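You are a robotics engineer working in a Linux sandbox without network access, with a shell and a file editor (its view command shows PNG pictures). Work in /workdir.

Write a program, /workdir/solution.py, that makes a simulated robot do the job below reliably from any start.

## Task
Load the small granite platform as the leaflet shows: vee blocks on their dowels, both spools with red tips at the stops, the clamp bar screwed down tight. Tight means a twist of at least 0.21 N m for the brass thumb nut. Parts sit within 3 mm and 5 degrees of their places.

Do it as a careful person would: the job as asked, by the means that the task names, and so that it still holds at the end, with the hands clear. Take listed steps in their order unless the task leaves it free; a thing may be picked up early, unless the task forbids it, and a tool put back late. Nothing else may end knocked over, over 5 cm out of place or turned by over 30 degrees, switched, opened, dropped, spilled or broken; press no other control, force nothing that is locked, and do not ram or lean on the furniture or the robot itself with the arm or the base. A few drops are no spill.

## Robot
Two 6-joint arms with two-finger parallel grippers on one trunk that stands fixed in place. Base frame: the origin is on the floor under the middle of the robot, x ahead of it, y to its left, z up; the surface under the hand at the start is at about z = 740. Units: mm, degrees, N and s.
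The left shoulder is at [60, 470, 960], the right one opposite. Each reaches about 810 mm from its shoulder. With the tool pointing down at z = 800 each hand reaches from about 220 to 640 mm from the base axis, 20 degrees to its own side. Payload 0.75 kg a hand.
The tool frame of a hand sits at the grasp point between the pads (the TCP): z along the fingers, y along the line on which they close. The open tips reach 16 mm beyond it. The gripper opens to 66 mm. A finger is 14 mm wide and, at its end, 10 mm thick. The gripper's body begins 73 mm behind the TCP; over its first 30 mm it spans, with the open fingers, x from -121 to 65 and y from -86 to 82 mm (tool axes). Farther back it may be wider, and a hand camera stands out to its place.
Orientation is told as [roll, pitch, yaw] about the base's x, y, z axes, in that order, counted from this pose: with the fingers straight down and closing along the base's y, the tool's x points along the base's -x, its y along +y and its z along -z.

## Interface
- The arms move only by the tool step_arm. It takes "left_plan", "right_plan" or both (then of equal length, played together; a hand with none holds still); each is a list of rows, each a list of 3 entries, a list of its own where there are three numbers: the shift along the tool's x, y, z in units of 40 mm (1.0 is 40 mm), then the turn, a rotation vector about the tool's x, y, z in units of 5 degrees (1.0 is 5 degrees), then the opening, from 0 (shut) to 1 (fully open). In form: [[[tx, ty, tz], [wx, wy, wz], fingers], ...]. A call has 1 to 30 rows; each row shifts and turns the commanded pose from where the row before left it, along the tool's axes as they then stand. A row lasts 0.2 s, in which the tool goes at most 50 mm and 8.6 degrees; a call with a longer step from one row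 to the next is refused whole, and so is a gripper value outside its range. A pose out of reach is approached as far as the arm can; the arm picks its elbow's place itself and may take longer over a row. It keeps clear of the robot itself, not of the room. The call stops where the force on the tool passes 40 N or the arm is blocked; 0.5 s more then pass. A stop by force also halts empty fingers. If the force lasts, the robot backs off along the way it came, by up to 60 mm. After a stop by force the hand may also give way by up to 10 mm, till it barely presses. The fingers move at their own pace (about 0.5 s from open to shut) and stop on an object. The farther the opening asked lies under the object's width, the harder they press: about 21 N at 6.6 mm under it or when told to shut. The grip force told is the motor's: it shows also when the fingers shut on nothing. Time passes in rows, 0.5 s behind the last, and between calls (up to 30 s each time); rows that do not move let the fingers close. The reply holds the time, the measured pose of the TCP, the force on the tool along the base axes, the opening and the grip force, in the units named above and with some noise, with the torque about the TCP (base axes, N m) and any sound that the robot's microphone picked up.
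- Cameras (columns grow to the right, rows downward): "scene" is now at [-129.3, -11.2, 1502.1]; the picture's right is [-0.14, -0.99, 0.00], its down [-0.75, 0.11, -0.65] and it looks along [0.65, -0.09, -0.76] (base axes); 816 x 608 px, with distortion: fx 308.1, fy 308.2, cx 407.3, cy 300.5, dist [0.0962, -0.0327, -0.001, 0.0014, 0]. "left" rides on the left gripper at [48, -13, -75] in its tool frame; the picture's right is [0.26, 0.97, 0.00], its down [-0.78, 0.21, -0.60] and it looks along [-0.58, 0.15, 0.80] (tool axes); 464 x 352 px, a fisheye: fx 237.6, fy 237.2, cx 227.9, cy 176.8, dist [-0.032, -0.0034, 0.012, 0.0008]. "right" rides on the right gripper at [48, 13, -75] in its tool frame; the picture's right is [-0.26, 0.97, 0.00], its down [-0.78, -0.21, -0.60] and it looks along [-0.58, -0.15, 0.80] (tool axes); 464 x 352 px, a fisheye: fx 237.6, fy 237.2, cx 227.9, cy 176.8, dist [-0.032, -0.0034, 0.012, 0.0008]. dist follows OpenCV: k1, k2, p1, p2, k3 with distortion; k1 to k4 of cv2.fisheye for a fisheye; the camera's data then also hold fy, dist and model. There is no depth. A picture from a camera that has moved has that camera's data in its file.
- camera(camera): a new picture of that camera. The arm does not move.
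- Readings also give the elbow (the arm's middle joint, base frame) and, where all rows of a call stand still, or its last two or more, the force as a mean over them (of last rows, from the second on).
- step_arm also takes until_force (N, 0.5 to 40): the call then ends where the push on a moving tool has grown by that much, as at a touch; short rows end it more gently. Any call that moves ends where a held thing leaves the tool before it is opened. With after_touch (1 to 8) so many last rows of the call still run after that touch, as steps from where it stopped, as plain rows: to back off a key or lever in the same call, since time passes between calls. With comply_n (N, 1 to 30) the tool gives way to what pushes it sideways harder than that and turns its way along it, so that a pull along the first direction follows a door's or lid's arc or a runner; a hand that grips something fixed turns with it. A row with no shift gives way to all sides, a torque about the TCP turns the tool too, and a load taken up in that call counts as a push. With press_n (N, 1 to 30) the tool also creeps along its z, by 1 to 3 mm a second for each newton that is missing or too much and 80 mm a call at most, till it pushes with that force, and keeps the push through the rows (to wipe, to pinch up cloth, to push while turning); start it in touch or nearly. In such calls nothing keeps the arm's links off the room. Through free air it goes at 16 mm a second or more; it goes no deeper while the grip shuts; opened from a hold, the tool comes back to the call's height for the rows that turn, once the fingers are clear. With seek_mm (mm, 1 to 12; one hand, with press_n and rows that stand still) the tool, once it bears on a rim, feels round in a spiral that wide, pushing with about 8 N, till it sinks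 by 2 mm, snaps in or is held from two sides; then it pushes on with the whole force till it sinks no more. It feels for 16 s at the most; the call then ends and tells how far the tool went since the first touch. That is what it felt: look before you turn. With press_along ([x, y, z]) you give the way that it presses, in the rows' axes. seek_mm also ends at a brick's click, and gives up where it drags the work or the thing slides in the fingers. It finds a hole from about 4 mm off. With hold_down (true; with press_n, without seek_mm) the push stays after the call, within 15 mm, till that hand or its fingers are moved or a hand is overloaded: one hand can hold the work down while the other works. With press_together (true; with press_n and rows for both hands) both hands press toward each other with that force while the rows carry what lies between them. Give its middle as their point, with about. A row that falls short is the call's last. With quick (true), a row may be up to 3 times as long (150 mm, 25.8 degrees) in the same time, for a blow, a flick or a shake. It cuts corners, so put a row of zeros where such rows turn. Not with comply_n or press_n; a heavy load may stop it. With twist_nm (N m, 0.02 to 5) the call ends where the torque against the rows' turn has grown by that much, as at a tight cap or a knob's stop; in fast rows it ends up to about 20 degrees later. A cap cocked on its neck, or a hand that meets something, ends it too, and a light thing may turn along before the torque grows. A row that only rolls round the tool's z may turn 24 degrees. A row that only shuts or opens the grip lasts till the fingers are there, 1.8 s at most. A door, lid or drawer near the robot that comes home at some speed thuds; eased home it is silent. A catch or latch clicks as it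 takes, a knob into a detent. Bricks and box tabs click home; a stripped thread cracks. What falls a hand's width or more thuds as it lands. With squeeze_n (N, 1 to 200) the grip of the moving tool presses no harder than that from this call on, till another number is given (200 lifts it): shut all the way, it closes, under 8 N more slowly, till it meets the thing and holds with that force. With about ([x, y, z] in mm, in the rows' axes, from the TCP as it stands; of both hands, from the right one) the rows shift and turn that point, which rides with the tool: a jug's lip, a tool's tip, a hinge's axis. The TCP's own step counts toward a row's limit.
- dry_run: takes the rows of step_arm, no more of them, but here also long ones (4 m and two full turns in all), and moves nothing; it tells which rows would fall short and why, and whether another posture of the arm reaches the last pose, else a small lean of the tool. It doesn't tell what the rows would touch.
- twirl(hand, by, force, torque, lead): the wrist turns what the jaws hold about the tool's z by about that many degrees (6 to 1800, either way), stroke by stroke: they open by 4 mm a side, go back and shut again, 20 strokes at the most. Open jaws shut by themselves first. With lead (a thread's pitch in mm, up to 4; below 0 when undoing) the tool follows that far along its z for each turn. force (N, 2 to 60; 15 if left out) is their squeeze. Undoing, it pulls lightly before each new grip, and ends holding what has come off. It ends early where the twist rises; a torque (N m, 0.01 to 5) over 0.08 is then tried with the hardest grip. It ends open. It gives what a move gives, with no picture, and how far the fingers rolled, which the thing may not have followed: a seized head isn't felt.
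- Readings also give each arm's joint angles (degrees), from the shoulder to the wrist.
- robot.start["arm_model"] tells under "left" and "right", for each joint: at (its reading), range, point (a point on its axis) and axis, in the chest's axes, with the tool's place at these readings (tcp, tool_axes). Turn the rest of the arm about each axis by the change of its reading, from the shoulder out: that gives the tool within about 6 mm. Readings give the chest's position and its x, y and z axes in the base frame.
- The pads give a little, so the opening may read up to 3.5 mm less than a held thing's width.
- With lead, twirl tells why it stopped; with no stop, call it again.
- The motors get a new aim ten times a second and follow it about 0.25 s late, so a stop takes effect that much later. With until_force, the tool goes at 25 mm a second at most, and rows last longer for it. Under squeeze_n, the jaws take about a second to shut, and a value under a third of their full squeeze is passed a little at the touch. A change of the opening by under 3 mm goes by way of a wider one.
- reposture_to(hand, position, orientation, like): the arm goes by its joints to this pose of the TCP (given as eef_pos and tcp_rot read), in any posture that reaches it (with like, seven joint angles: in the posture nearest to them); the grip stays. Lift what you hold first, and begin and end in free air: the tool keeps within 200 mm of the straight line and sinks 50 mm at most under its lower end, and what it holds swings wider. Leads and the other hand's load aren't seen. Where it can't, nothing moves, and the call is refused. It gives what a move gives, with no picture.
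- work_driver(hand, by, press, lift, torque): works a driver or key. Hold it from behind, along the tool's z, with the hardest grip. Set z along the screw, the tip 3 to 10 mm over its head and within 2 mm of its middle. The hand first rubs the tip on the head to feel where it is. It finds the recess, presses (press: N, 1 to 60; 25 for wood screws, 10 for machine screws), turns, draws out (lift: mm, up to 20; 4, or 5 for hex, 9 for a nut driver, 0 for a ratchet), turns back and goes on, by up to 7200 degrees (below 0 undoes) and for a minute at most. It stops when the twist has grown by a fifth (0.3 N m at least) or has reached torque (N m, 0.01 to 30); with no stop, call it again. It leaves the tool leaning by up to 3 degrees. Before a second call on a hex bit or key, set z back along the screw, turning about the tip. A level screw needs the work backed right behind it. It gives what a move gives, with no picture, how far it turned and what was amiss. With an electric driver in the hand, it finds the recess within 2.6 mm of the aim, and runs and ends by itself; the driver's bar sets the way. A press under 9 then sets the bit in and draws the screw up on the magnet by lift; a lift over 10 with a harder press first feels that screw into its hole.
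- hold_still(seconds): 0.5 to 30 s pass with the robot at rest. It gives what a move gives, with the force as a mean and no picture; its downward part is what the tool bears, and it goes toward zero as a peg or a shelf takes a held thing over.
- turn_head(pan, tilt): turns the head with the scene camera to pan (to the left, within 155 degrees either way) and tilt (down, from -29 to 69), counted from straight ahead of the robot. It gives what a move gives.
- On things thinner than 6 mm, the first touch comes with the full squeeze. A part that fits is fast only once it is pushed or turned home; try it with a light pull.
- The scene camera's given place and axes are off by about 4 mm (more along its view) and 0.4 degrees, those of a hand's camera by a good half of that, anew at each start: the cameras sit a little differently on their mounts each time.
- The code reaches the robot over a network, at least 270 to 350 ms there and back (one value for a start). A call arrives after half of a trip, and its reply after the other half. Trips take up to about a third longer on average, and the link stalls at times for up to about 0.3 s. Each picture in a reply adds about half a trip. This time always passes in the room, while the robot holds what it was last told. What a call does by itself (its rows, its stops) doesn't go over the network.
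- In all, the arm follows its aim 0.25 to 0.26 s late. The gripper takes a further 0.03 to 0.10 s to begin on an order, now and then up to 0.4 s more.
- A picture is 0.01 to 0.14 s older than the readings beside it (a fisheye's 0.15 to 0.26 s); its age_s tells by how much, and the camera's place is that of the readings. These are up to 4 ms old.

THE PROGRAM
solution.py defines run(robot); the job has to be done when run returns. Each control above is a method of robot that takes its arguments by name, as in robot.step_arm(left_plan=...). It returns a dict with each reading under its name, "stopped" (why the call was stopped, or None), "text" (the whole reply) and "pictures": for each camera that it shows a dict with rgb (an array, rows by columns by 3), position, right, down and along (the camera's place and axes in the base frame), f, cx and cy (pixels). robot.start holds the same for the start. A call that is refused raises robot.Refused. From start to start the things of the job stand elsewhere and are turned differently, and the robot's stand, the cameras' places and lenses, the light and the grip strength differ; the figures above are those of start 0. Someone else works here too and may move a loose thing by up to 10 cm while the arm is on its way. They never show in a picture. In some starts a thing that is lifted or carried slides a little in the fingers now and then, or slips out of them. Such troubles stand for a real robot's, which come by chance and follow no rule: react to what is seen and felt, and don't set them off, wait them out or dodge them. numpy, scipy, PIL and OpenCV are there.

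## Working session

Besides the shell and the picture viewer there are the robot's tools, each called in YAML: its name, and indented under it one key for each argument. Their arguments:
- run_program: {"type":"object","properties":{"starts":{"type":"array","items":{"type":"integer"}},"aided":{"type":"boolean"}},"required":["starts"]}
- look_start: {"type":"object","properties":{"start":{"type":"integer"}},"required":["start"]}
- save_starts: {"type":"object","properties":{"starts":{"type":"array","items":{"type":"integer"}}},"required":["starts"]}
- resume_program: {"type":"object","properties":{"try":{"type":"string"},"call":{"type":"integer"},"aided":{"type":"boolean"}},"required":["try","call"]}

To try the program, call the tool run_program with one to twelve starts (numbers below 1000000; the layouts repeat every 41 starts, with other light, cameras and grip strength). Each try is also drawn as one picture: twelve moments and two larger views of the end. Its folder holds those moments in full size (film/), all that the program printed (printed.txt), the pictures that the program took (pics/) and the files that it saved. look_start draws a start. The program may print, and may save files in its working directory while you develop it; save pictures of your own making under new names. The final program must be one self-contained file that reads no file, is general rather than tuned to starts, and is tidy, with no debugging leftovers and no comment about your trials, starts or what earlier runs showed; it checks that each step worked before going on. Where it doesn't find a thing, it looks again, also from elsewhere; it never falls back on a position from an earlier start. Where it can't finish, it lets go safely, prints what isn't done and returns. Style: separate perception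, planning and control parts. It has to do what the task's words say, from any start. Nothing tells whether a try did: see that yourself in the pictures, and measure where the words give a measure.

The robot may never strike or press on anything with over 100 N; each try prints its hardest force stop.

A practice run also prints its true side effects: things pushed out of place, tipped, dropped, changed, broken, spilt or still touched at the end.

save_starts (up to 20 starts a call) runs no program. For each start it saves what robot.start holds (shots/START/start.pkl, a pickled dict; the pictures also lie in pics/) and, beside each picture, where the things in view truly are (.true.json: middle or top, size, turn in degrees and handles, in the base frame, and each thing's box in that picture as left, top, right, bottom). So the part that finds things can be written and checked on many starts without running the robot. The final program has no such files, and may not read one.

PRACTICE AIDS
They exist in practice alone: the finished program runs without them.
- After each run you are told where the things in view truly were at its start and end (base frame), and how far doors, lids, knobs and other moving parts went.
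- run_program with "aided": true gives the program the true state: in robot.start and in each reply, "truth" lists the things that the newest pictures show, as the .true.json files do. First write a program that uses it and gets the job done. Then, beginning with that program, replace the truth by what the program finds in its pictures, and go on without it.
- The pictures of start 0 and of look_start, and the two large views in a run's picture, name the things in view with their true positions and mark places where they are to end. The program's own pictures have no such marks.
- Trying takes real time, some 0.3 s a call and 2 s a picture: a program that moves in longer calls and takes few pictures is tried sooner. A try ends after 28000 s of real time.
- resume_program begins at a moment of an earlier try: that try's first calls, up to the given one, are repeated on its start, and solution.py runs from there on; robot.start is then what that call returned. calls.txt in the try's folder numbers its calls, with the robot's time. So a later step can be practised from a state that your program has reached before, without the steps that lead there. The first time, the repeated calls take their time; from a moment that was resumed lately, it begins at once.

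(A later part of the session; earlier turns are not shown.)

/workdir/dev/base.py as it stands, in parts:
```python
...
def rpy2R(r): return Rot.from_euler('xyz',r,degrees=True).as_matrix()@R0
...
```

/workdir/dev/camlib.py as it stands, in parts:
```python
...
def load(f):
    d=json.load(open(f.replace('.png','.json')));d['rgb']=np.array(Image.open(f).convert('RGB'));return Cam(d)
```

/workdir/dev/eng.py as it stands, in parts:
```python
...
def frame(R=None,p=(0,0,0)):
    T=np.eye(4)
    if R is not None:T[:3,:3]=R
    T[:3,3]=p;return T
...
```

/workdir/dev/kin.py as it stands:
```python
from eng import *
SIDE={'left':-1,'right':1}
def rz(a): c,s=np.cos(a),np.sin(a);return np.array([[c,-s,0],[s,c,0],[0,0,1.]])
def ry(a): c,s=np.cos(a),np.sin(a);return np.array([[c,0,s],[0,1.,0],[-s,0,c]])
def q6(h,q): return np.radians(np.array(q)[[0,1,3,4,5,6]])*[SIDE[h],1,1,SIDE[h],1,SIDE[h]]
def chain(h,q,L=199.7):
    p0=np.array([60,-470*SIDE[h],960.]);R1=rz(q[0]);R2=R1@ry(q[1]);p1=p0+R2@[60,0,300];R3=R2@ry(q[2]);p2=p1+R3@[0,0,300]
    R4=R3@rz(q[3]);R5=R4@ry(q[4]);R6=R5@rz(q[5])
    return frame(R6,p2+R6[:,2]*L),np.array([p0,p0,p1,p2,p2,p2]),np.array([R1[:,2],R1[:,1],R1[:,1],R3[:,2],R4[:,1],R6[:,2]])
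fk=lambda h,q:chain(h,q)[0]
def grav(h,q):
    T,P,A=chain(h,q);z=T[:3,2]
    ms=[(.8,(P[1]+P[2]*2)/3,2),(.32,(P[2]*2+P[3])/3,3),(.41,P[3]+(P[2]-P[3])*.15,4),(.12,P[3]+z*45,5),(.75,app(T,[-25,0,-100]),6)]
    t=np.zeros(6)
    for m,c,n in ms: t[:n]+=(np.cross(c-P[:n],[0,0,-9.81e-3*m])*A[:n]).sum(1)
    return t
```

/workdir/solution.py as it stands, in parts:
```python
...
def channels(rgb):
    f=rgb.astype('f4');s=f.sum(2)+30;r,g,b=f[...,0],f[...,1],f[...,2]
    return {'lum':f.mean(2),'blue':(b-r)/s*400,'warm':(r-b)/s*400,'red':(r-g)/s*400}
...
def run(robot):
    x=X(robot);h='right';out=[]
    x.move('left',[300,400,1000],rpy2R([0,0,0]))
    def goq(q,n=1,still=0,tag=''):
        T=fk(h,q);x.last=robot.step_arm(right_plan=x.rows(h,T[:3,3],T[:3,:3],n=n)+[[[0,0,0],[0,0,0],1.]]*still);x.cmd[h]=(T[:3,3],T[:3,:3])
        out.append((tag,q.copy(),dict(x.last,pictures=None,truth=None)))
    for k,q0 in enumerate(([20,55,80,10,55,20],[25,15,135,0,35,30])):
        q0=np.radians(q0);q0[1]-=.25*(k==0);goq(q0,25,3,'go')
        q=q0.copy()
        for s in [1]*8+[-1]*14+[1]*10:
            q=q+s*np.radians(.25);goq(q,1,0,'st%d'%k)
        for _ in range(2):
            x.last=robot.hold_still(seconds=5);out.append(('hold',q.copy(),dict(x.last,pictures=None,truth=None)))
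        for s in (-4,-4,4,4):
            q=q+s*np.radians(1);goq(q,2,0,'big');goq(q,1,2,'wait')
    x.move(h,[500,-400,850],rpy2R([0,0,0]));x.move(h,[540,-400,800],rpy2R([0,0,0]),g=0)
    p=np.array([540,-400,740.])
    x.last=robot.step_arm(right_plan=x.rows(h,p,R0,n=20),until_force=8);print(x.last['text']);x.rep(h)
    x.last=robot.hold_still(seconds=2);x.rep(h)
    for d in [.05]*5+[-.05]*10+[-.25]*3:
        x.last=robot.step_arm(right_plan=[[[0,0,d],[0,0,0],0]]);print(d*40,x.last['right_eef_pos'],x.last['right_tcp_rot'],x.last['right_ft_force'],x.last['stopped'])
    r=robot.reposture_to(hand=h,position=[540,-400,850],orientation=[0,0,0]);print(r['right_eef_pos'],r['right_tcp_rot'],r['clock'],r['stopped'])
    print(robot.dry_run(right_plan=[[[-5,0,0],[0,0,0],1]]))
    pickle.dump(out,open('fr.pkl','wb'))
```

```bash
cd /workdir; cat >> dev/kin.py <<'EOF'
def ik(h,T,L=199.7):
    w=T[:3,3]-T[:3,2]*L-[60,-470*SIDE[h],960.];a=np.arctan2(w[1],w[0]);r=np.hypot(w[0],w[1]);l1=np.hypot(60,300);d=np.hypot(r,w[2])
    e=np.arccos(np.clip((d*d-l1*l1-300**2)/(2*l1*300),-1,1));o=np.arctan2(60,300)
    s=np.arctan2(r,w[2])-np.arctan2(300*np.sin(e),l1+300*np.cos(e))-o;e+=o
    M=(rz(a)@ry(s+e)).T@T[:3,:3]
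    return np.array([a,s,e,np.arctan2(M[1,2],M[0,2]),np.arccos(M[2,2]),np.arctan2(M[2,1],-M[2,0])])
EOF
python3 - <<'EOF'
import sys;sys.path.insert(0,'dev')
from mod import *
from kin import *
np.set_printoptions(linewidth=200,suppress=True)
D=pickle.load(open('runs/006_start0/fr.pkl','rb'))
for i,(tag,q,l) in enumerate(D):
    if tag.startswith('st') and i%2: continue
    T=frame(rpy2R(l['right_tcp_rot']),l['right_eef_pos'])
    print(tag,np.degrees(q[0]).round(2),np.degrees(ik('right',T)-q).round(2),np.degrees(q6('right',l['right_joint angles'])-q).round(1),(T-fk('right',q))[:3,3].round(1),(grav('right',q).round(2),T[:3,3]) if tag=='go' else '')
EOF
```

```text
go 20.0 [ 0.37 -0.42  0.34  0.38  0.14  0.2 ] [ 0.4 -0.3  0.2  0.4  0.2  0.2] [-2.9  3.6  2.3] (array([ 0.  ,  8.63,  3.58, -0.03,  0.22,  0.03]), array([ 531.7, -263.4,  800.7]))
st0 20.5 [-0.12 -0.38 -0.27  0.59 -0.2  -0.33] [-0.1 -0.3 -0.4  0.6 -0.1 -0.4] [3.3 1.8 4.9] 
st0 21.0 [-0.18 -0.26 -0.17  0.58  0.24 -0.49] [-0.2 -0.2 -0.3  0.6  0.3 -0.5] [1.2 0.6 3.4] 
st0 21.5 [-0.15 -0.38 -0.17  0.51  0.04 -0.55] [-0.2 -0.3 -0.3  0.6  0.2 -0.7] [2.2 1.  4.3] 
st0 22.0 [-0.16 -0.44 -0.32  0.5   0.15 -0.13] [-0.2 -0.4 -0.4  0.6  0.2 -0.3] [2.9 1.3 5.4] 
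st0 21.5 [ 0.22  0.04  0.02  0.65  0.33 -0.32] [ 0.2  0.1 -0.1  0.7  0.4 -0.4] [-2.6  3.1 -0.1] 
st0 21.0 [ 0.18  0.52 -0.28  1.01  0.59 -0.41] [ 0.2  0.6 -0.4  1.   0.7 -0.4] [-3.2  3.7 -2.8] 
st0 20.5 [ 0.14  1.01 -0.04  0.95  0.57 -0.35] [ 0.2  1.1 -0.1  0.9  0.6 -0.3] [-5.7  2.3 -8.4] 
st0 20.0 [ 0.27  1.48  0.12  0.66  0.41 -0.22] [ 0.3  1.5  0.   0.7  0.4 -0.2] [ -7.6   1.9 -13.6] 
st0 19.5 [ 0.25  1.86  0.18  0.8   0.49 -0.21] [ 0.3  1.9  0.   0.8  0.5 -0.2] [ -9.1   1.7 -17.5] 
st0 19.0 [ 0.21  1.93  0.01  1.01  0.46 -0.39] [ 0.2  2.  -0.1  1.   0.6 -0.4] [ -8.1   2.4 -17.5] 
st0 18.5 [ 0.25  1.88  0.32  0.9   0.36 -0.13] [ 0.3  1.9  0.2  0.9  0.4 -0.1] [ -9.2   2.1 -18.8] 
st0 19.0 [-0.1   1.31 -0.01  0.68 -0.16 -0.43] [-0.1  1.4 -0.2  0.7 -0.1 -0.5] [ -2.9   0.  -11.6] 
st0 19.5 [-0.13  0.78 -0.01  0.69 -0.29 -0.66] [-0.1  0.9 -0.2  0.7 -0.2 -0.7] [-1.   0.4 -6.7] 
st0 20.0 [-0.22  0.28  0.03  0.66 -0.33 -0.52] [-0.2  0.4 -0.1  0.7 -0.2 -0.6] [ 0.5 -0.1 -2.3] 
st0 20.5 [-0.28 -0.13 -0.17  0.78 -0.21 -0.79] [-0.3 -0.1 -0.3  0.8 -0.1 -0.8] [2.5 0.6 2.3] 
st0 21.0 [-0.23 -0.59 -0.29  0.87  0.05 -0.71] [-0.2 -0.5 -0.5  0.8  0.2 -0.7] [3.4 1.8 7. ] 
hold 21.0 [-0.03 -0.38 -0.28  0.68  0.17 -0.3 ] [ 0.  -0.3 -0.4  0.7  0.2 -0.4] [1.8 2.5 5. ] 
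hold 21.0 [-0.01 -0.39 -0.08  0.75  0.09 -0.43] [ 0.  -0.2 -0.4  0.7  0.3 -0.4] [0.8 2.5 4.2] 
big 17.0 [ 0.13  2.56 -0.53  0.97  1.06 -0.03] [ 0.1  2.6 -0.6  1.   1.1 -0.1] [ -7.2   2.2 -22. ] 
wait 17.0 [ 0.12  2.51 -0.72  0.71  0.96 -0.02] [ 0.1  2.5 -0.8  0.7  1.  -0.1] [ -5.5   1.8 -20.6] 
big 13.0 [0.25 1.93 0.27 0.77 0.82 0.36] [0.3 2.  0.2 0.8 0.9 0.3] [ -6.9   3.2 -22.6] 
wait 13.0 [0.22 1.88 0.19 0.77 0.78 0.21] [0.2 1.9 0.1 0.8 0.8 0.2] [ -6.2   3.  -21.4] 
big 17.0 [-0.07 -0.67 -0.04  0.42 -0.29 -0.01] [-0.1 -0.6 -0.1  0.5 -0.2 -0.1] [2.4 1.2 7. ] 
wait 17.0 [-0.06 -0.61  0.09  0.54 -0.19 -0.05] [ 0.  -0.6  0.   0.5 -0.2  0. ] [1.2 1.3 5.7] 
big 21.0 [-0.07 -0.88  0.31  0.71 -0.47 -0.36] [-0.1 -0.8  0.2  0.7 -0.3 -0.4] [2.  2.  6.7] 
wait 21.0 [-0.08 -0.82  0.39  0.85 -0.33 -0.42] [-0.1 -0.7  0.2  0.9 -0.2 -0.5] [0.8 2.  5.9] 
go 25.0 [ 0.05  0.98 -0.05  1.12 -0.5  -0.6 ] [ 0.   1.1 -0.2  1.2 -0.3 -0.7] [-2.   1.8 -4.6] (array([ 0.  ,  4.88,  2.04,  0.05,  0.09, -0.01]), array([ 301.1, -354.9,  770.9]))
st1 25.25 [ 0.15  0.72 -0.09  0.83 -0.68 -0.29] [ 0.1  0.9 -0.2  0.9 -0.5 -0.3] [-0.3  2.4 -3.4] 
st1 25.75 [ 0.08  0.27 -0.28  0.78 -0.4  -0.78] [ 0.1  0.3 -0.4  0.8 -0.3 -0.8] [ 1.7  2.9 -0.8] 
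st1 26.25 [ 0.14 -0.28  0.02  0.67 -0.76 -0.5 ] [ 0.1 -0.2 -0.2  0.6 -0.6 -0.5] [2.3 3.2 0.8] 
st1 26.75 [ 0.16 -0.74 -0.06  0.82 -0.7  -0.28] [ 0.1 -0.7 -0.2  0.9 -0.6 -0.3] [3.8 4.5 2.9] 
st1 26.75 [ 0.42 -0.65  0.16  1.15 -0.53 -0.54] [ 0.4 -0.7  0.   1.2 -0.4 -0.5] [0.6 4.9 2.2] 
st1 26.25 [ 0.61 -0.13  0.37  1.01 -0.66 -0.46] [ 0.5 -0.2  0.2  1.  -0.5 -0.6] [-2.3  4.  -0.5] 
st1 25.75 [ 0.25  0.27  0.28  1.15 -0.12 -0.66] [ 0.3  0.4  0.1  1.2 -0.  -0.8] [-3.9  1.9 -1.8] 
st1 25.25 [ 0.15  0.76  0.34  1.24  0.09 -0.88] [ 0.1  0.9  0.2  1.3  0.2 -0.9] [-6.3  0.5 -4.2] 
st1 24.75 [ 0.3   1.    0.43  1.18 -0.11 -0.9 ] [ 0.4  1.1  0.4  1.2  0.  -0.9] [-7.3  0.7 -5.7] 
st1 24.25 [ 0.48  1.15  0.44  1.27 -0.14 -0.42] [ 0.5  1.3  0.4  1.3 -0.2 -0.6] [-8.   1.6 -6.6] 
st1 23.75 [ 0.2   1.22  0.39  1.22 -0.13 -0.7 ] [ 0.3  1.3  0.3  1.1 -0.1 -0.7] [-7.3  0.5 -7.1] 
st1 23.75 [ 0.13  0.82  0.16  0.82 -0.53 -0.81] [ 0.1  0.9  0.1  0.9 -0.5 -1.1] [-2.8  1.3 -4.6] 
st1 24.25 [-0.12  0.32 -0.16  1.05 -0.72 -0.99] [-0.1  0.4 -0.2  1.  -0.6 -1.1] [ 2.   2.5 -1.2] 
st1 24.75 [ 0.05 -0.13 -0.32  1.08 -0.38 -0.58] [ 0.1 -0.1 -0.3  1.  -0.3 -0.5] [2.9 3.9 1.3] 
st1 25.25 [ 0.   -0.69 -0.04  0.83 -0.85 -0.57] [ 0.1 -0.6 -0.3  0.8 -0.7 -0.5] [4.3 3.8 3. ] 
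st1 25.75 [ 0.11 -0.62 -0.27  0.69 -0.54 -0.82] [ 0.1 -0.6 -0.4  0.7 -0.4 -0.8] [4.7 4.3 3.2] 
hold 26.0 [ 0.3  -0.53 -0.13  0.84 -0.33 -0.62] [ 0.3 -0.5 -0.2  0.8 -0.2 -0.6] [2.2 4.5 2.5] 
hold 26.0 [ 0.38 -0.45 -0.11  0.8  -0.3  -0.52] [ 0.3 -0.4 -0.2  0.8 -0.2 -0.6] [1.6 4.5 2.1] 
big 22.0 [ 0.36  1.02  0.73  1.43 -0.23 -0.73] [ 0.3  1.2  0.6  1.5 -0.2 -0.9] [-9.   1.3 -7.8] 
wait 22.0 [ 0.24  0.92  0.62  1.36 -0.33 -0.7 ] [ 0.2  1.   0.4  1.5 -0.2 -1. ] [-7.3  1.2 -6.9] 
big 18.0 [ 0.21  0.75  0.95  1.86  0.16 -1.21] [ 0.2  0.8  0.8  1.9  0.2 -1.3] [-10.1   1.2  -9.3] 
wait 18.0 [ 0.13  0.64  0.86  1.48  0.   -1.07] [ 0.1  0.7  0.7  1.5  0.  -1.2] [-8.4  0.6 -8.1] 
big 22.0 [-0.15 -0.91  0.27  0.9  -1.11 -0.87] [-0.1 -0.8  0.1  0.9 -1.  -0.8] [3.6 2.5 4.4] 
wait 22.0 [-0.04 -0.79  0.36  0.95 -1.   -0.79] [-0.  -0.7  0.3  0.9 -1.  -0.8] [2.1 2.6 3.4] 
big 26.0 [-0.01 -0.95  0.35  0.92 -1.02 -1.07] [-0.1 -0.9  0.3  1.  -1.  -1.2] [2.7 3.3 3.1] 
wait 26.0 [-0.02 -0.85  0.4   1.01 -0.94 -0.87] [ 0.  -0.8  0.3  1.  -0.9 -0.9] [1.8 3.  2.6] 
```

```bash
mkdir -p /workdir/src; cd /workdir
cat > src/a_geometry.py <<'EOF'
"""Load the granite platform: four vee blocks, two spools, the clamp bar and two thumb nuts.

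Units are mm and radians unless a name says otherwise; poses are 4 x 4 matrices.
The file has five parts: models, perception, planning, control and the job itself.
"""
import re

import cv2
import numpy as np
from scipy.ndimage import map_coordinates
from scipy.spatial import ConvexHull
from scipy.spatial.transform import Rotation

inv = np.linalg.inv
norm = np.linalg.norm
rad = np.radians
deg = np.degrees


class Setback(Exception):
    """A step did not work out; the job looks again and plans anew."""


# ======================================================================================
# Models: poses, the shapes of the things, the arm
# ======================================================================================

def frame(rotation=None, position=(0, 0, 0)):
    pose = np.eye(4)
    if rotation is not None:
        pose[:3, :3] = rotation
    pose[:3, 3] = position
    return pose


def shift(*position):
    return frame(None, np.ravel(position))


def turn(axis, angle):
    """The pose that turns about the x, y or z axis (0, 1, 2)."""
    i, j = (axis + 1) % 3, (axis + 2) % 3
    pose = np.eye(4)
    pose[i, i] = pose[j, j] = np.cos(angle)
    pose[j, i] = np.sin(angle)
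    pose[i, j] = -pose[j, i]
    return pose


def twist(vector):
    """The pose with a shift (first three numbers) and a rotation vector (last three)."""
    return frame(Rotation.from_rotvec(vector[3:]).as_matrix(), vector[:3])


def untwist(pose):
    return np.r_[pose[:3, 3], Rotation.from_matrix(pose[:3, :3]).as_rotvec()]


def carry(pose, points):
    return np.asarray(points, float) @ pose[:3, :3].T + pose[:3, 3]


def unit(vectors):
    return vectors / np.maximum(norm(vectors, axis=-1, keepdims=True), 1e-12)


def least_turn(a, b):
    """The smallest rotation that takes direction a to direction b."""
    axis = np.cross(a, b)
    return twist(np.r_[0, 0, 0, unit(axis) * np.arctan2(norm(axis), np.dot(a, b))])


def turned_about(pose, rotation, point):
    return shift(point) @ rotation @ shift(-np.asarray(point)) @ pose


def between(a, b, count):
    """Poses on the straight way from a (left out) to b."""
    step = untwist(inv(a) @ b)
    return [a @ twist(step * k / count) for k in range(1, count + 1)]


def box(x0, x1, y0, y1, z0, z1):
    return np.array([(x, y, z) for x in (x0, x1) for y in (y0, y1) for z in (z0, z1)], float)


def cylinder(x, y, radius, z0, z1, sides=20):
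    angles = np.arange(sides) * 2 * np.pi / sides
    return np.array([(x + radius * np.cos(a), y + radius * np.sin(a), z) for z in (z0, z1) for a in angles])


class Solid:
    """A convex piece of one paint."""

    def __init__(self, corners, paint):
        self.corners, self.paint = np.asarray(corners, float), paint
        hull = ConvexHull(self.corners)
        _, first, face = np.unique(hull.equations.round(5) + 0.0, axis=0, return_index=True, return_inverse=True)
        face = face.ravel()
        self.planes = hull.equations[first]
        self.edges = np.array([(tri[(k + 1) % 3], tri[(k + 2) % 3], face[i], face[near[k]])
                               for i, (tri, near) in enumerate(zip(hull.simplices, hull.neighbors))
                               for k in range(3) if face[i] < face[near[k]]])
        self.middle = self.corners.mean(0)
        self.radius = norm(self.corners - self.middle, axis=1).max()


class Shape:
    """A rigid thing made of convex pieces."""

    def __init__(self, pieces):
        self.solids = [Solid(corners, paint) for corners, paint in pieces]
        self.corners = np.concatenate([s.corners for s in self.solids])
        self.ends = np.concatenate([s.corners[s.edges[:, :2]] for s in self.solids])
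        self.faces = np.concatenate([s.planes[s.edges[:, 2:]] for s in self.solids])
        owner = np.concatenate([[i] * len(s.edges) for i, s in enumerate(self.solids)])
        self.inside = np.array([s.middle for s in self.solids])[owner]
        self.paints = np.array([s.paint for s in self.solids])[owner]


TABLE_Z = 740.0
PLATE_Z = TABLE_Z + 62      # the platform's frame lies in the middle of the plate's top
SLOT = 38.0                 # the vee blocks stand this far from the middle, along x and y
DOWEL_TOP = 10.0
STUD_Y, POST_TOP, STUD_TOP = 88.0, 46.5, 72.0
STOP_X = 52.0
SPOOL_AXIS_Z = 32.0
BAR_TOP = 58.2


def platform_shape():
    pieces = [(box(-89.5, 89.5, -149.5, 149.5, -61.5, -13), 'granite'),
              (box(-67.5, 67.5, -114.8, 114.8, -13, -0.2), 'side'),
              (box(-67.5, 67.5, -114.8, 114.8, -0.2, 0), 'plate'),
              (box(-400, 100, -600, 600, -70, -62), 'table')]
    for b in (-1, 1):
        pieces += [(cylinder(0, b * STUD_Y, 7.9, 0, POST_TOP), 'post'),
                   (cylinder(0, b * STUD_Y, 3.9, POST_TOP, STUD_TOP - 0.3, 12), 'stud'),
                   (box(STOP_X + 0.3, 63.3, b * SLOT - 5.7, b * SLOT + 5.7, 0, 34.3), 'black')]
        for a in (-1, 1):
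            pieces.append((cylinder(a * 55.9, b * 102.9, 4.3, 0, 2.7, 10), 'black'))
            pieces += [(cylinder(a * SLOT, b * (SLOT + d), 2.9, 0, 9.2, 8), 'dowel') for d in (-22, 22)]
    return Shape(pieces)


def vee_shape():
    """Long side along x, origin in the middle of the underside."""
    pieces = [(box(-29, 29, -9, 9, 0, 9.8), 'blue')]
    for s in (-1, 1):
        horn = [(0, 5), (16, 5), (16, 29.7), (13.2, 29.7), (0, 16.5)]
        pieces += [([(s * x, y, z) for x, z in horn for y in (-9, 9)], 'blue'),
                   (cylinder(s * 22, 0, 3.4, 9.8, 9.82, 12), 'hole')]
    return Shape(pieces)


def spool_shape():
    """Axis along z, red tip up, origin in the middle."""
    steps = [(-50, -24, 11, 'steel'), (-24, -12, 8, 'steel'), (-12, 12, 11, 'steel'),
             (12, 24, 8, 'red'), (24, 42, 11, 'steel'), (42, 50, 11, 'red')]
    return Shape([(cylinder(0, 0, r, z0, z1), paint) for z0, z1, r, paint in steps])


def bar_shape():
    """Long side along x, origin under the middle of the pad."""
    return Shape([(box(-99.7, 99.7, -10.8, 10.8, 3, 15), 'orange'), (box(-60, 60, -9, 9, 0, 3), 'pad')]
                 + [(cylinder(s * STUD_Y, 0, 4.6, 15, 15.02, 14), 'hole') for s in (-1, 1)])


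def nut_shape():
    """Axis along z, origin under the hub."""
    return Shape([(cylinder(0, 0, 14.8, 4.8, 17, 28), 'brass'), (cylinder(0, 0, 8, 0, 4.8), 'brass'),
                  (cylinder(0, 0, 4.3, 17, 17.02, 14), 'hole')])


def pallet_shape():
    return Shape([(box(-75, 75, -35, 35, 0, 35), 'pallet')])


def finger_pieces(grow=0.0):
    """The finger on the tool's +y side with the gripper shut."""
    g = grow
    tip = [(x, y, 15.4 + g) for x in (8.4 + g, -1.5 - g) for y in (-g, 1 + g)]
    tip += [(x, y, -38.6) for x in (19 + g, -20.8 - g) for y in (4.9 - g, 22 + g)]
    outline = [(19.5 + (8.7 + g) * np.cos(a), -50.5 + (8.7 + g) * np.sin(a)) for a in rad(np.arange(-90, 61, 30))]
    outline += [(19 + g, -38.6), (-20.8 - g, -38.6), (-26 - g, -53), (-23 - g, -59.5)]
    root = [(x, y, z) for x, z in outline for y in ((15.4 - z) * 0.09 - g, 24.7 + g)]
    return [np.array(tip), np.array(root), box(-20 - g, 20 + g, 7 - g, 24.7 + g, -76, -59.5)]


def finger_shapes(grow):
    return {s: Shape([(corners * [1, s, 1], 'finger') for corners in finger_pieces(grow)]) for s in (-1, 1)}


PLATFORM = platform_shape()
PALLET = pallet_shape()
FINGERS, FINGER_COVER = finger_shapes(0.0), finger_shapes(1.0)
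FULL_OPENING = 66.0
PAD = np.array([3.0, 0.0, 8.0])     # the middle between the pads, in the tool frame


class Kinematics:
    """One arm; the joints are waist, shoulder, elbow, forearm roll, wrist pitch and tool roll."""

    UPPER, CRANK, FORE, HAND = 300.0, 60.0, 300.0, 199.7
    LOW, HIGH = rad([-170, -95, 12, -168, 12, -168]), rad([170, 68.5, 160, 168, 118, 168])

    def __init__(self, side):
        self.sign = 1 if side == 'right' else -1
        self.shoulder = np.array([60.0, -470.0 * self.sign, 960.0])

    def from_reading(self, angles):
        s = self.sign
        return rad(np.array(angles, float)[[0, 1, 3, 4, 5, 6]]) * [s, 1, 1, s, 1, s]

    def chain(self, q):
        """The tool's pose, and a point and the direction of each joint's axis."""
        waist = shift(self.shoulder) @ turn(2, q[0])
        elbow = waist @ turn(1, q[1]) @ shift(self.CRANK, 0, self.UPPER) @ turn(1, q[2] - q[1] + q[1])
        wrist = elbow @ shift(0, 0, self.FORE) @ turn(2, q[3])
        tool = wrist @ turn(1, q[4]) @ turn(2, q[5]) @ shift(0, 0, self.HAND)
        points = np.array([waist[:3, 3]] * 2 + [elbow[:3, 3]] + [wrist[:3, 3]] * 3)
        axes = np.array([waist[:3, 2], waist[:3, 1], waist[:3, 1], elbow[:3, 2], wrist[:3, 1], tool[:3, 2]])
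        return tool, points, axes

    def pose(self, q):
        return self.chain(q)[0]

    def jacobian(self, q):
        """The tool's shift and turn, in its own axes, for each joint."""
        tool, points, axes = self.chain(q)
        return np.c_[np.cross(axes, tool[:3, 3] - points) @ tool[:3, :3], axes @ tool[:3, :3]].T

    def load(self, q, payload=0.0):
        """The torque of gravity on each joint in N m."""
        tool, points, axes = self.chain(q)
        elbow, wrist = points[2], points[3]
        masses = [(0.8, (points[1] + 2 * elbow) / 3, 2), (0.32, (2 * elbow + wrist) / 3, 3),
                  (0.41, 0.15 * elbow + 0.85 * wrist, 4), (0.12, wrist + 45 * tool[:3, 2], 5),
                  (0.75, carry(tool, [-25, 0, -100]), 6), (payload, tool[:3, 3], 6)]
        torque = np.zeros(6)
        for mass, place, count in masses:
            arm = place - points[:count]
            torque[:count] += 9.81e-3 * mass * (arm[:, 0] * axes[:count, 1] - arm[:, 1] * axes[:count, 0])
        return torque

    def solve(self, poses):
        """Joint angles for one or many tool poses, and the reach that is left over in mm."""
        poses = np.asarray(poses)
        wrist = poses[..., :3, 3] - self.HAND * poses[..., :3, 2] - self.shoulder
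        upper, crank = np.hypot(self.UPPER, self.CRANK), np.arctan2(self.CRANK, self.UPPER)
        span = norm(wrist, axis=-1)
        bend = np.arccos(np.clip((span ** 2 - upper ** 2 - self.FORE ** 2) / (2 * upper * self.FORE), -1, 1))
        waist = np.arctan2(wrist[..., 1], wrist[..., 0])
        lift = (np.arctan2(np.hypot(wrist[..., 0], wrist[..., 1]), wrist[..., 2])
                - np.arctan2(self.FORE * np.sin(bend), upper + self.FORE * np.cos(bend)))
        cw, sw, cf, sf = np.cos(waist), np.sin(waist), np.cos(lift + bend), np.sin(lift + bend)
        forearm = np.stack([np.stack([cw * cf, sw * cf, -sf], -1), np.stack([-sw, cw, 0 * cw], -1),
                            np.stack([cw * sf, sw * sf, cf], -1)], -2)
        m = forearm @ poses[..., :3, :3]
        q = np.stack([waist, lift - crank, bend + crank, np.arctan2(m[..., 1, 2], m[..., 0, 2]),
                      np.arccos(np.clip(m[..., 2, 2], -1, 1)), np.arctan2(m[..., 2, 1], -m[..., 2, 0])], -1)
        return q, upper + self.FORE - span

    def leeway(self, q):
        """How far the joints are from their limits."""
        return np.minimum(q - self.LOW, self.HIGH - q).min(-1)
EOF
sed -i 's/turn(1, q\[2\] - q\[1\] + q\[1\])/turn(1, q[2])/' src/a_geometry.py
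cat > src/b_vision.py <<'EOF'


# ======================================================================================
# Perception
# ======================================================================================

class Picture:
    """A camera's picture with its lens; `pose` is the camera's place as the robot tells it."""

    def __init__(self, data):
        self.rgb = np.asarray(data['rgb'])[..., :3]
        self.size = np.array(self.rgb.shape[1::-1])
        self.focal = np.array([data['f'], data.get('fy', data['f'])], float)
        self.centre = np.array([data['cx'], data['cy']], float)
        self.fisheye = data.get('model') == 'fisheye'
        self.lens = np.r_[np.asarray(data.get('dist', ()), float), np.zeros(5)][:4 if self.fisheye else 5]
        u, _, v = np.linalg.svd(np.array([data['right'], data['down'], data['along']], float).T)
        self.pose = frame(u @ v, data['position'])
        self.channels = self._channels()

    def _channels(self):
        """Brightness and colour contrasts, after making the bright grey surroundings neutral."""
        rgb = self.rgb.astype(np.float32)
        some = rgb[::4, ::4].reshape(-1, 3)
        light = some.mean(1)
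        plain = some[(light > np.percentile(light, 55)) & (some.max(1) < 252) & (np.ptp(some, axis=1) < 0.3 * light)]
        grey = np.median(plain, axis=0) if len(plain) > 50 else np.full(3, 200.0, np.float32)
        r, g, b = np.moveaxis(rgb * (150 / np.maximum(grey, 20)), -1, 0)
        return {'light': (r + g + b) / 3, 'blue': b - r, 'orange': r - b, 'brass': (r + g) / 2 - b, 'red': r - g}

    def mask(self, paint):
        """The pixels that show a paint."""
        if 'is ' + paint not in self.channels:
            light, warm, red = (cv2.GaussianBlur(self.channels[c], (0, 0), 0.6) for c in ('light', 'orange', 'red'))
            hue = red / np.maximum(warm, 1)
            vivid = warm > 12 + 0.2 * light
            self.channels['is ' + paint] = {'blue': -warm > 11 + 0.19 * light, 'brass': vivid & (hue < 0.42),
                                            'orange': vivid & (hue >= 0.42) & (hue < 0.8),
                                            'red': vivid & (hue >= 0.8)}[paint]
        return self.channels['is ' + paint]

    def pixels(self, points):
        """Where points, given in the camera's frame, are seen."""
        k = self.lens
        if self.fisheye:
            off = np.hypot(points[..., 0], points[..., 1]) + 1e-12
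            angle = np.arctan2(off, points[..., 2])
            a2 = angle * angle
            flat = points[..., :2] * (angle * (1 + a2 * (k[0] + a2 * (k[1] + a2 * (k[2] + a2 * k[3])))) / off)[..., None]
        else:
            x, y = (np.clip(points[..., i] / np.maximum(points[..., 2], 1e-3), -1.7, 1.7) for i in (0, 1))
            r2 = x * x + y * y
            gain = 1 + r2 * (k[0] + r2 * (k[1] + r2 * k[4]))
            flat = np.stack([x * gain + 2 * k[2] * x * y + k[3] * (r2 + 2 * x * x),
                             y * gain + k[2] * (r2 + 2 * y * y) + 2 * k[3] * x * y], -1)
        return flat * self.focal + self.centre

    def rays(self, pixels):
        pixels = np.asarray(pixels, float).reshape(-1, 1, 2)
        matrix = np.array([[self.focal[0], 0, self.centre[0]], [0, self.focal[1], self.centre[1]], [0, 0, 1]])
        undo = cv2.fisheye.undistortPoints if self.fisheye else cv2.undistortPoints
        flat = undo(pixels, matrix, self.lens).reshape(-1, 2)
        return unit(np.c_[flat, np.ones(len(flat))])

    def shows(self, pixels, border=4):
        inside = ((pixels > border) & (pixels < self.size - 1 - border)).all(-1)
        return inside & (norm(pixels - self.centre, axis=-1) < self.size[0] / 2 - border) if self.fisheye else inside

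    def sample(self, image, pixels):
        return map_coordinates(image, [pixels[..., 1], pixels[..., 0]], order=1, mode='nearest')


def cast(bodies, rays):
    """Distance and paint of the first thing on each ray; bodies are (shape, pose in the camera's frame)."""
    depth, paint = np.full(len(rays), np.inf), np.full(len(rays), 'none', dtype='U8')
    for shape, pose in bodies:
        eye, ways = -pose[:3, 3] @ pose[:3, :3], rays @ pose[:3, :3]
        for solid in shape.solids:
            to = solid.middle - eye
            near = np.nonzero(to @ to - (ways @ to) ** 2 <= solid.radius ** 2)[0]
            if not len(near):
                continue
            slope = ways[near] @ solid.planes[:, :3].T
            reach = -(solid.planes[:, :3] @ eye + solid.planes[:, 3]) / np.where(np.abs(slope) < 1e-12, 1e-12, slope)
            enter = np.where(slope < 0, reach, -np.inf).max(1)
            hit = (enter <= np.where(slope >= 0, reach, np.inf).min(1)) & (enter > 0) & (enter < depth[near])
            depth[near[hit]], paint[near[hit]] = enter[hit], solid.paint
    return depth, paint


def edge_rule(inner, outer):
    """The channel in which an outline shows, the sign of its step (0: either) and the least step."""
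    colours = ('blue', 'orange', 'brass', 'red')
    if inner in colours:
        return inner, 1, 7
    if inner == 'hole':
        return ('blue', -1, 6) if outer == 'blue' else ('light', -1, 8)
    if inner == 'steel' and outer in colours:
        return outer, -1, 7
    if outer == 'finger':
        return ('light', 1, 12) if inner == 'steel' else None
    if inner == 'plate' and outer in ('granite', 'side'):
        return 'light', 1, 12
    if outer in ('plate', 'table', 'none'):
        if inner in ('black', 'granite', 'pallet', 'finger'):
            return 'light', -1, 14
        if inner in ('post', 'stud', 'dowel', 'steel'):
            return 'light', 0, 10
    if inner in ('post', 'stud', 'steel') and outer in ('granite', 'side', 'pallet', 'black'):
        return 'light', 1, 12
    return None


def outline(picture, shape, pose, others, spacing):
    """Points on a shape's visible outlines: in its frame, in the picture, their normals, the paints on both sides."""
    eye = -pose[:3, 3] @ pose[:3, :3]
    front = shape.faces[..., :3] @ eye + shape.faces[..., 3] > 0
    edges = np.nonzero((front[:, 0] != front[:, 1]) & (shape.paints != 'table'))[0]
    ends = picture.pixels(carry(pose, shape.ends[edges]))
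    counts = np.clip(norm(ends[:, 0] - ends[:, 1], axis=1) / spacing + 0.8, 0, 70).astype(int)
    share = (np.arange(counts.sum()) - np.repeat(np.cumsum(counts) - counts, counts) + 0.5) / np.repeat(counts, counts)
    edges = np.repeat(edges, counts)
    along = shape.ends[edges, 1] - shape.ends[edges, 0]
    points = shape.ends[edges, 0] + along * share[:, None]
    seen, along = carry(pose, points), along @ pose[:3, :3].T
    rays, pixels = unit(seen), picture.pixels(seen)
    out = unit(np.cross(seen, along))
    out *= -np.sign((out * carry(pose, shape.inside[edges])).sum(1))[:, None]
    normals = unit(picture.pixels(seen + along * 1e-3) - pixels)[:, ::-1] * [1, -1]
    normals *= np.sign(((picture.pixels(rays + out * 1e-3) - pixels) * normals).sum(1))[:, None]
    probes = unit(np.concatenate([rays + out * k / picture.focal[0] for k in (0.05, 2.0, -1.2)]))
    depth, paint = (a.reshape(3, -1) for a in cast([(shape, pose)] + list(others), probes))
    inner = shape.paints[edges]
    good = (picture.shows(pixels) & (rays[:, 2] > 0.3) & (depth[0] > norm(seen, axis=1) - 0.7)
            & (paint[0] == paint[1]) & (paint[2] == inner) & (paint[0] != inner))
    good &= np.array([edge_rule(a, b) is not None for a, b in zip(inner, paint[0])], bool)
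    return points[good], pixels[good], normals[good], inner[good], paint[0][good]


def find_edges(picture, pixels, normals, inner, outer, reach):
    """How far along each normal the picture shows the expected edge (nan where it does not)."""
    offsets = np.full(len(pixels), np.nan)
    steps = np.arange(-reach - 1.5, reach + 1.6, 0.5)
    places = steps[2:-2]
    for pair in set(zip(inner, outer)):
        channel, sign, least = edge_rule(*pair)
        these = (inner == pair[0]) & (outer == pair[1])
        normal = normals[these][:, None, None]
        grid = (pixels[these][:, None, None] + normal * steps[:, None, None]
                + normal[..., ::-1] * [1, -1] * np.array([[-1.0], [0], [1]]))
        profile = picture.sample(picture.channels[channel], grid).mean(2)
        drop = profile[:, :-4] - profile[:, 4:]
        drop = drop * sign if sign else np.abs(drop)
        before, peak, after = drop[:, :-2], drop[:, 1:-1], drop[:, 2:]
        merit = np.where((peak >= before) & (peak >= after) & (peak > least),
                         np.sqrt(np.abs(peak)) * (1 - 0.5 * (places[1:-1] / reach) ** 2), 0)
        at = np.arange(len(merit)), merit.argmax(1)
        fine = 0.25 * (before[at] - after[at]) / np.minimum(before[at] - 2 * peak[at] + after[at], -1e-6)
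        offsets[these] = np.where(merit[at] > 0, places[1:-1][at[1]] + fine, np.nan)
    return offsets


class Fit:
    """A shape's pose in the camera's frame, fitted to the picture's edges.

    The pose may shift and turn in the frame `pivot`, by about `spread` (three mm, three degrees).
    `share` of the outline was found where the fit has it; `doubt` is the spread that is left.
    """

    EDGE_NOISE = 0.6

    def __init__(self, picture, shape, pose, others, pivot, spread, reaches=(8, 5, 3, 2), spacing=3.0):
        spread = np.r_[spread[:3], rad(spread[3:])]
        rest, change = inv(pivot) @ pose, np.zeros(6)
        self.pose, self.share, self.count, self.doubt = pose, 0.0, 0, spread
        self.weight = np.zeros((6, 6))
        for reach in reaches:
            points, pixels, normals, inner, outer = outline(picture, shape, self.pose, others, spacing)
            offsets = find_edges(picture, pixels, normals, inner, outer, reach)
            found = np.isfinite(offsets)
            if found.sum() < 6:
                self.share = 0.0
                return
            points, normals = carry(rest, points[found]), normals[found]
            aims = pixels[found] + normals * offsets[found, None]
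            for scale in reach * np.array([0.6, 0.4, 0.3, 0.25, 0.25]):
                turned = points @ twist(change)[:3, :3].T
                seen = carry(pivot, turned + change[:3])
                now = picture.pixels(seen)
                misses = ((now - aims) * normals).sum(1)
                slope = np.stack([((picture.pixels(seen + pivot[:3, i] * 0.01) - now) * normals).sum(1) * 100
                                  for i in range(3)], 1)
                slope = np.c_[slope, np.cross(turned, slope)]
                trust = 1 / (1 + (misses / scale) ** 2) ** 1.5 / max(self.EDGE_NOISE, scale) ** 2
                self.weight = slope.T @ (slope * trust[:, None])
                total = self.weight + np.diag(spread ** -2.0)
                change = change - np.linalg.solve(total, slope.T @ (trust * misses) + change / spread ** 2)
            self.pose = pivot @ twist(change) @ rest
            self.count = int((np.abs(misses) < 0.9).sum())
            self.share, self.doubt = self.count / len(found), np.sqrt(np.diag(inv(total)))
        self.change = change


def finger_bodies(mount, opening, shapes=FINGER_COVER):
    """The fingers as their own camera sees them; `mount` is the tool's pose in the camera's frame."""
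    return [(shapes[s], mount @ shift(0, s * opening / 2, 0)) for s in (-1, 1)]


def rim(half_x, half_y, z, count=14):
    """Points round a rectangle: near side, far side, right side, left side."""
    t = np.linspace(-1, 1, count)
    one = np.ones(count)
    return np.concatenate([np.c_[x * half_x, y * half_y, z * one] for x, y in ((-one, t), (one, t), (t, -one), (t, one))])


def find_platform(picture):
    """The platform's pose in the scene picture: a bright plate on a dark slab. None if it is not there."""
    light = np.minimum(cv2.GaussianBlur(picture.channels['light'], (0, 0), 0.7) / 150, 0.7)
    groups = [(rim(62, 108, 0), 1), (np.delete(rim(79, 130, -12), np.s_[14:28], 0), -1),
              (rim(104, 150, -62)[:14], 0.5), (rim(90, 140, -45)[:14], -0.5)]
    grid = np.stack(np.meshgrid(np.arange(380, 760, 5.0), np.arange(-300, 320, 5.0), [PLATE_Z]), -1).reshape(-1, 1, 3)
    best, pose = 0.35, None
    for yaw in rad(np.arange(-21, 22, 3)):
        score = sum(weight * picture.sample(light, picture.pixels(
            carry(inv(picture.pose), grid + carry(turn(2, yaw), points)))).mean(1) for points, weight in groups)
        if score.max() > best:
            best, pose = score.max(), shift(grid[score.argmax()]) @ turn(2, yaw)
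    if pose is None:
        return None
    seen = inv(picture.pose) @ pose
    fit = Fit(picture, PLATFORM, seen, [], seen, [6, 6, 0.01, 0.01, 0.01, 3], (3, 2, 2))
    return picture.pose @ fit.pose if fit.share > 0.3 else None


def register_platform(picture, guess, mount, others):
    """Fit the platform in a hand's picture whose camera pose may be several degrees off."""
    coarse = np.stack(np.meshgrid(*(np.arange(0, n, 2.0) for n in picture.size)), -1)
    hidden = np.isfinite(cast(others, picture.rays(coarse))[0]).reshape(coarse.shape[:2]) | ~picture.shows(coarse)
    hidden = cv2.resize(hidden.astype(np.uint8), tuple(picture.size), interpolation=cv2.INTER_NEAREST)
    tone = np.where(cv2.dilate(hidden, np.ones((9, 9))) > 0, 0, np.clip((picture.channels['light'] - 90) / 30, -1, 1))
    tone = cv2.GaussianBlur(tone.astype(np.float32), (0, 0), 2)
    points = carry(inv(mount) @ guess, np.r_[rim(62, 109, 0), rim(79, 128, -12), rim(100, 162, -12)])
    signs = np.repeat([1.0, -1.0, 0.5], len(points) // 3)
    spread = np.r_[7, 7, 7, rad([3.5] * 3)]
    tries = np.random.default_rng(0).normal(size=(6000, 6))
    moved = np.einsum('nij,kj->nki', Rotation.from_rotvec(tries[:, 3:] * spread[3:]).as_matrix(), points)
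    pixels = picture.pixels(carry(mount, moved + (tries * spread)[:, None, :3]))
    score = (picture.sample(tone, pixels) * picture.shows(pixels) * signs).mean(1) - 0.002 * (tries ** 2).sum(1)
    fits = []
    for k in np.argsort(-score)[:6]:
        start = mount @ twist(tries[k] * spread) @ inv(mount) @ guess
        fits.append(Fit(picture, PLATFORM, start, others, mount, [10, 10, 10, 4, 4, 4], (10, 7, 5, 3, 2), 4.0))
        if fits[-1].share > 0.75:
            break
    return max(fits, key=lambda fit: fit.share)
EOF
cat > dev/t1.py <<'EOF'
import sys,time,pickle;sys.path.insert(0,'dev')
exec(open('src/a_geometry.py').read()+open('src/b_vision.py').read())
import mod
for s in range(20):
    t=time.time();p=Picture(pickle.load(open(f'shots/{s}/start.pkl','rb'))['pictures']['scene']);P=find_platform(p)
    print(s,None if P is None else (P[:3,3].round(1),deg(untwist(P)[5]).round(1)),round(time.time()-t,1),end='; ')
W=shift(502,-39,802)
for c,r,l in pickle.load(open('runs/004_start0/log.pkl','rb'))[5:17]:
    t=time.time();p=Picture(r['pictures'][c]);tool=frame(mod.rpy2R(l[c+'_tcp_rot']),l[c+'_eef_pos']);M=inv(p.pose)@tool
    f=register_platform(p,inv(p.pose)@W,M,finger_bodies(M@shift(3.6,.5,-1.7),66));e=untwist(inv(tool)@W@inv(f.pose)@M)
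    print('\n',round(f.share,2),f.count,e[:3].round(1),deg(e[3:]).round(1),f.doubt[:3].round(2),round(time.time()-t,1),end='')
EOF
python3 dev/t1.py
```

```text
0 (array([499.8, -36.9, 802. ]), np.float64(-0.2)) 4.7; 1 (array([599.4, -37.7, 802. ]), np.float64(-0.1)) 4.4; 2 (array([544.1,  14. , 802. ]), np.float64(0.2)) 4.0; 3 (array([505.9, -36.2, 802. ]), np.float64(-0.2)) 4.2; 4 (array([553.3,  11.8, 802. ]), np.float64(0.1)) 4.1; 5 (array([500.6, -34.6, 802. ]), np.float64(-0.2)) 4.4; 6 (array([503.9,  15.4, 802. ]), np.float64(-0.1)) 4.0; 7 (array([539.6, 107.4, 802. ]), np.float64(0.0)) 4.0; 8 (array([551.9, -43.9, 802. ]), np.float64(-0.3)) 3.4; 9 (array([601.8,  52.5, 802. ]), np.float64(0.1)) 3.7; 10 (array([547.5,  99.6, 802. ]), np.float64(0.1)) 3.8; 11 (array([509.6, -41.2, 802. ]), np.float64(-0.4)) 4.5; 12 (array([545.4, 115. , 802. ]), np.float64(0.1)) 4.3; 13 (array([552. ,  14.8, 802. ]), np.float64(-0.6)) 4.9; 14 (array([551.6, -33. , 802. ]), np.float64(0.1)) 4.0; 15 (array([502.3, -37.2, 802. ]), np.float64(-0.5)) 3.6; 16 (array([555.3, 119.2, 802. ]), np.float64(-0.2)) 4.1; 17 (array([497. ,  13.2, 802. ]), np.float64(0.1)) 4.3; 18 (array([496.1,   8.3, 802. ]), np.float64(-0.3)) 3.6; 19 (array([502.5,  20.6, 802. ]), np.float64(0.3)) 3.9; 
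 0.96 342 [-13.1  -4.7   7.6] [ 0.7  1.9 -1.6] [0.31 0.24 0.19] 0.7
 0.96 378 [-13.1  -5.3   7.5] [ 0.8  1.8 -1.6] [0.2  0.19 0.12] 0.7
 0.94 387 [-8.  -9.4  7.7] [-0.8  1.9 -1.5] [0.11 0.12 0.16] 0.7
 0.92 433 [-13.2  -6.4  10.4] [ 1.1  1.7 -1.4] [0.08 0.12 0.09] 0.6
 0.92 327 [-11.6  -7.2  11. ] [ 0.9  1.7 -1.3] [0.09 0.08 0.07] 1.0
 0.67 298 [-9.7 -8.8  9. ] [ 0.2  1.6 -1.3] [0.17 0.1  0.11] 1.3
 0.91 377 [ -2.6 -10.6   9. ] [-1.6  1.7 -1.2] [0.07 0.07 0.13] 1.2
 0.91 337 [-14.   -4.2  11.8] [ 1.8  0.9 -1.2] [0.07 0.08 0.06] 0.8
 0.93 362 [-14.9  -4.4  12.1] [ 1.7  0.6 -1.4] [0.07 0.08 0.08] 0.7
 0.92 373 [-13.9   4.7  11.9] [ 1.8 -0.9 -1.4] [0.07 0.09 0.07] 1.2
 0.33 135 [-5.4 -0.2 -1.9] [-2.7 -0.3 -2.9] [0.23 0.27 0.29] 1.1
 0.27 89 [-10.1   5.7   6.4] [ 4.4  0.9 -1.3] [0.85 0.57 0.4 ] 1.0
```

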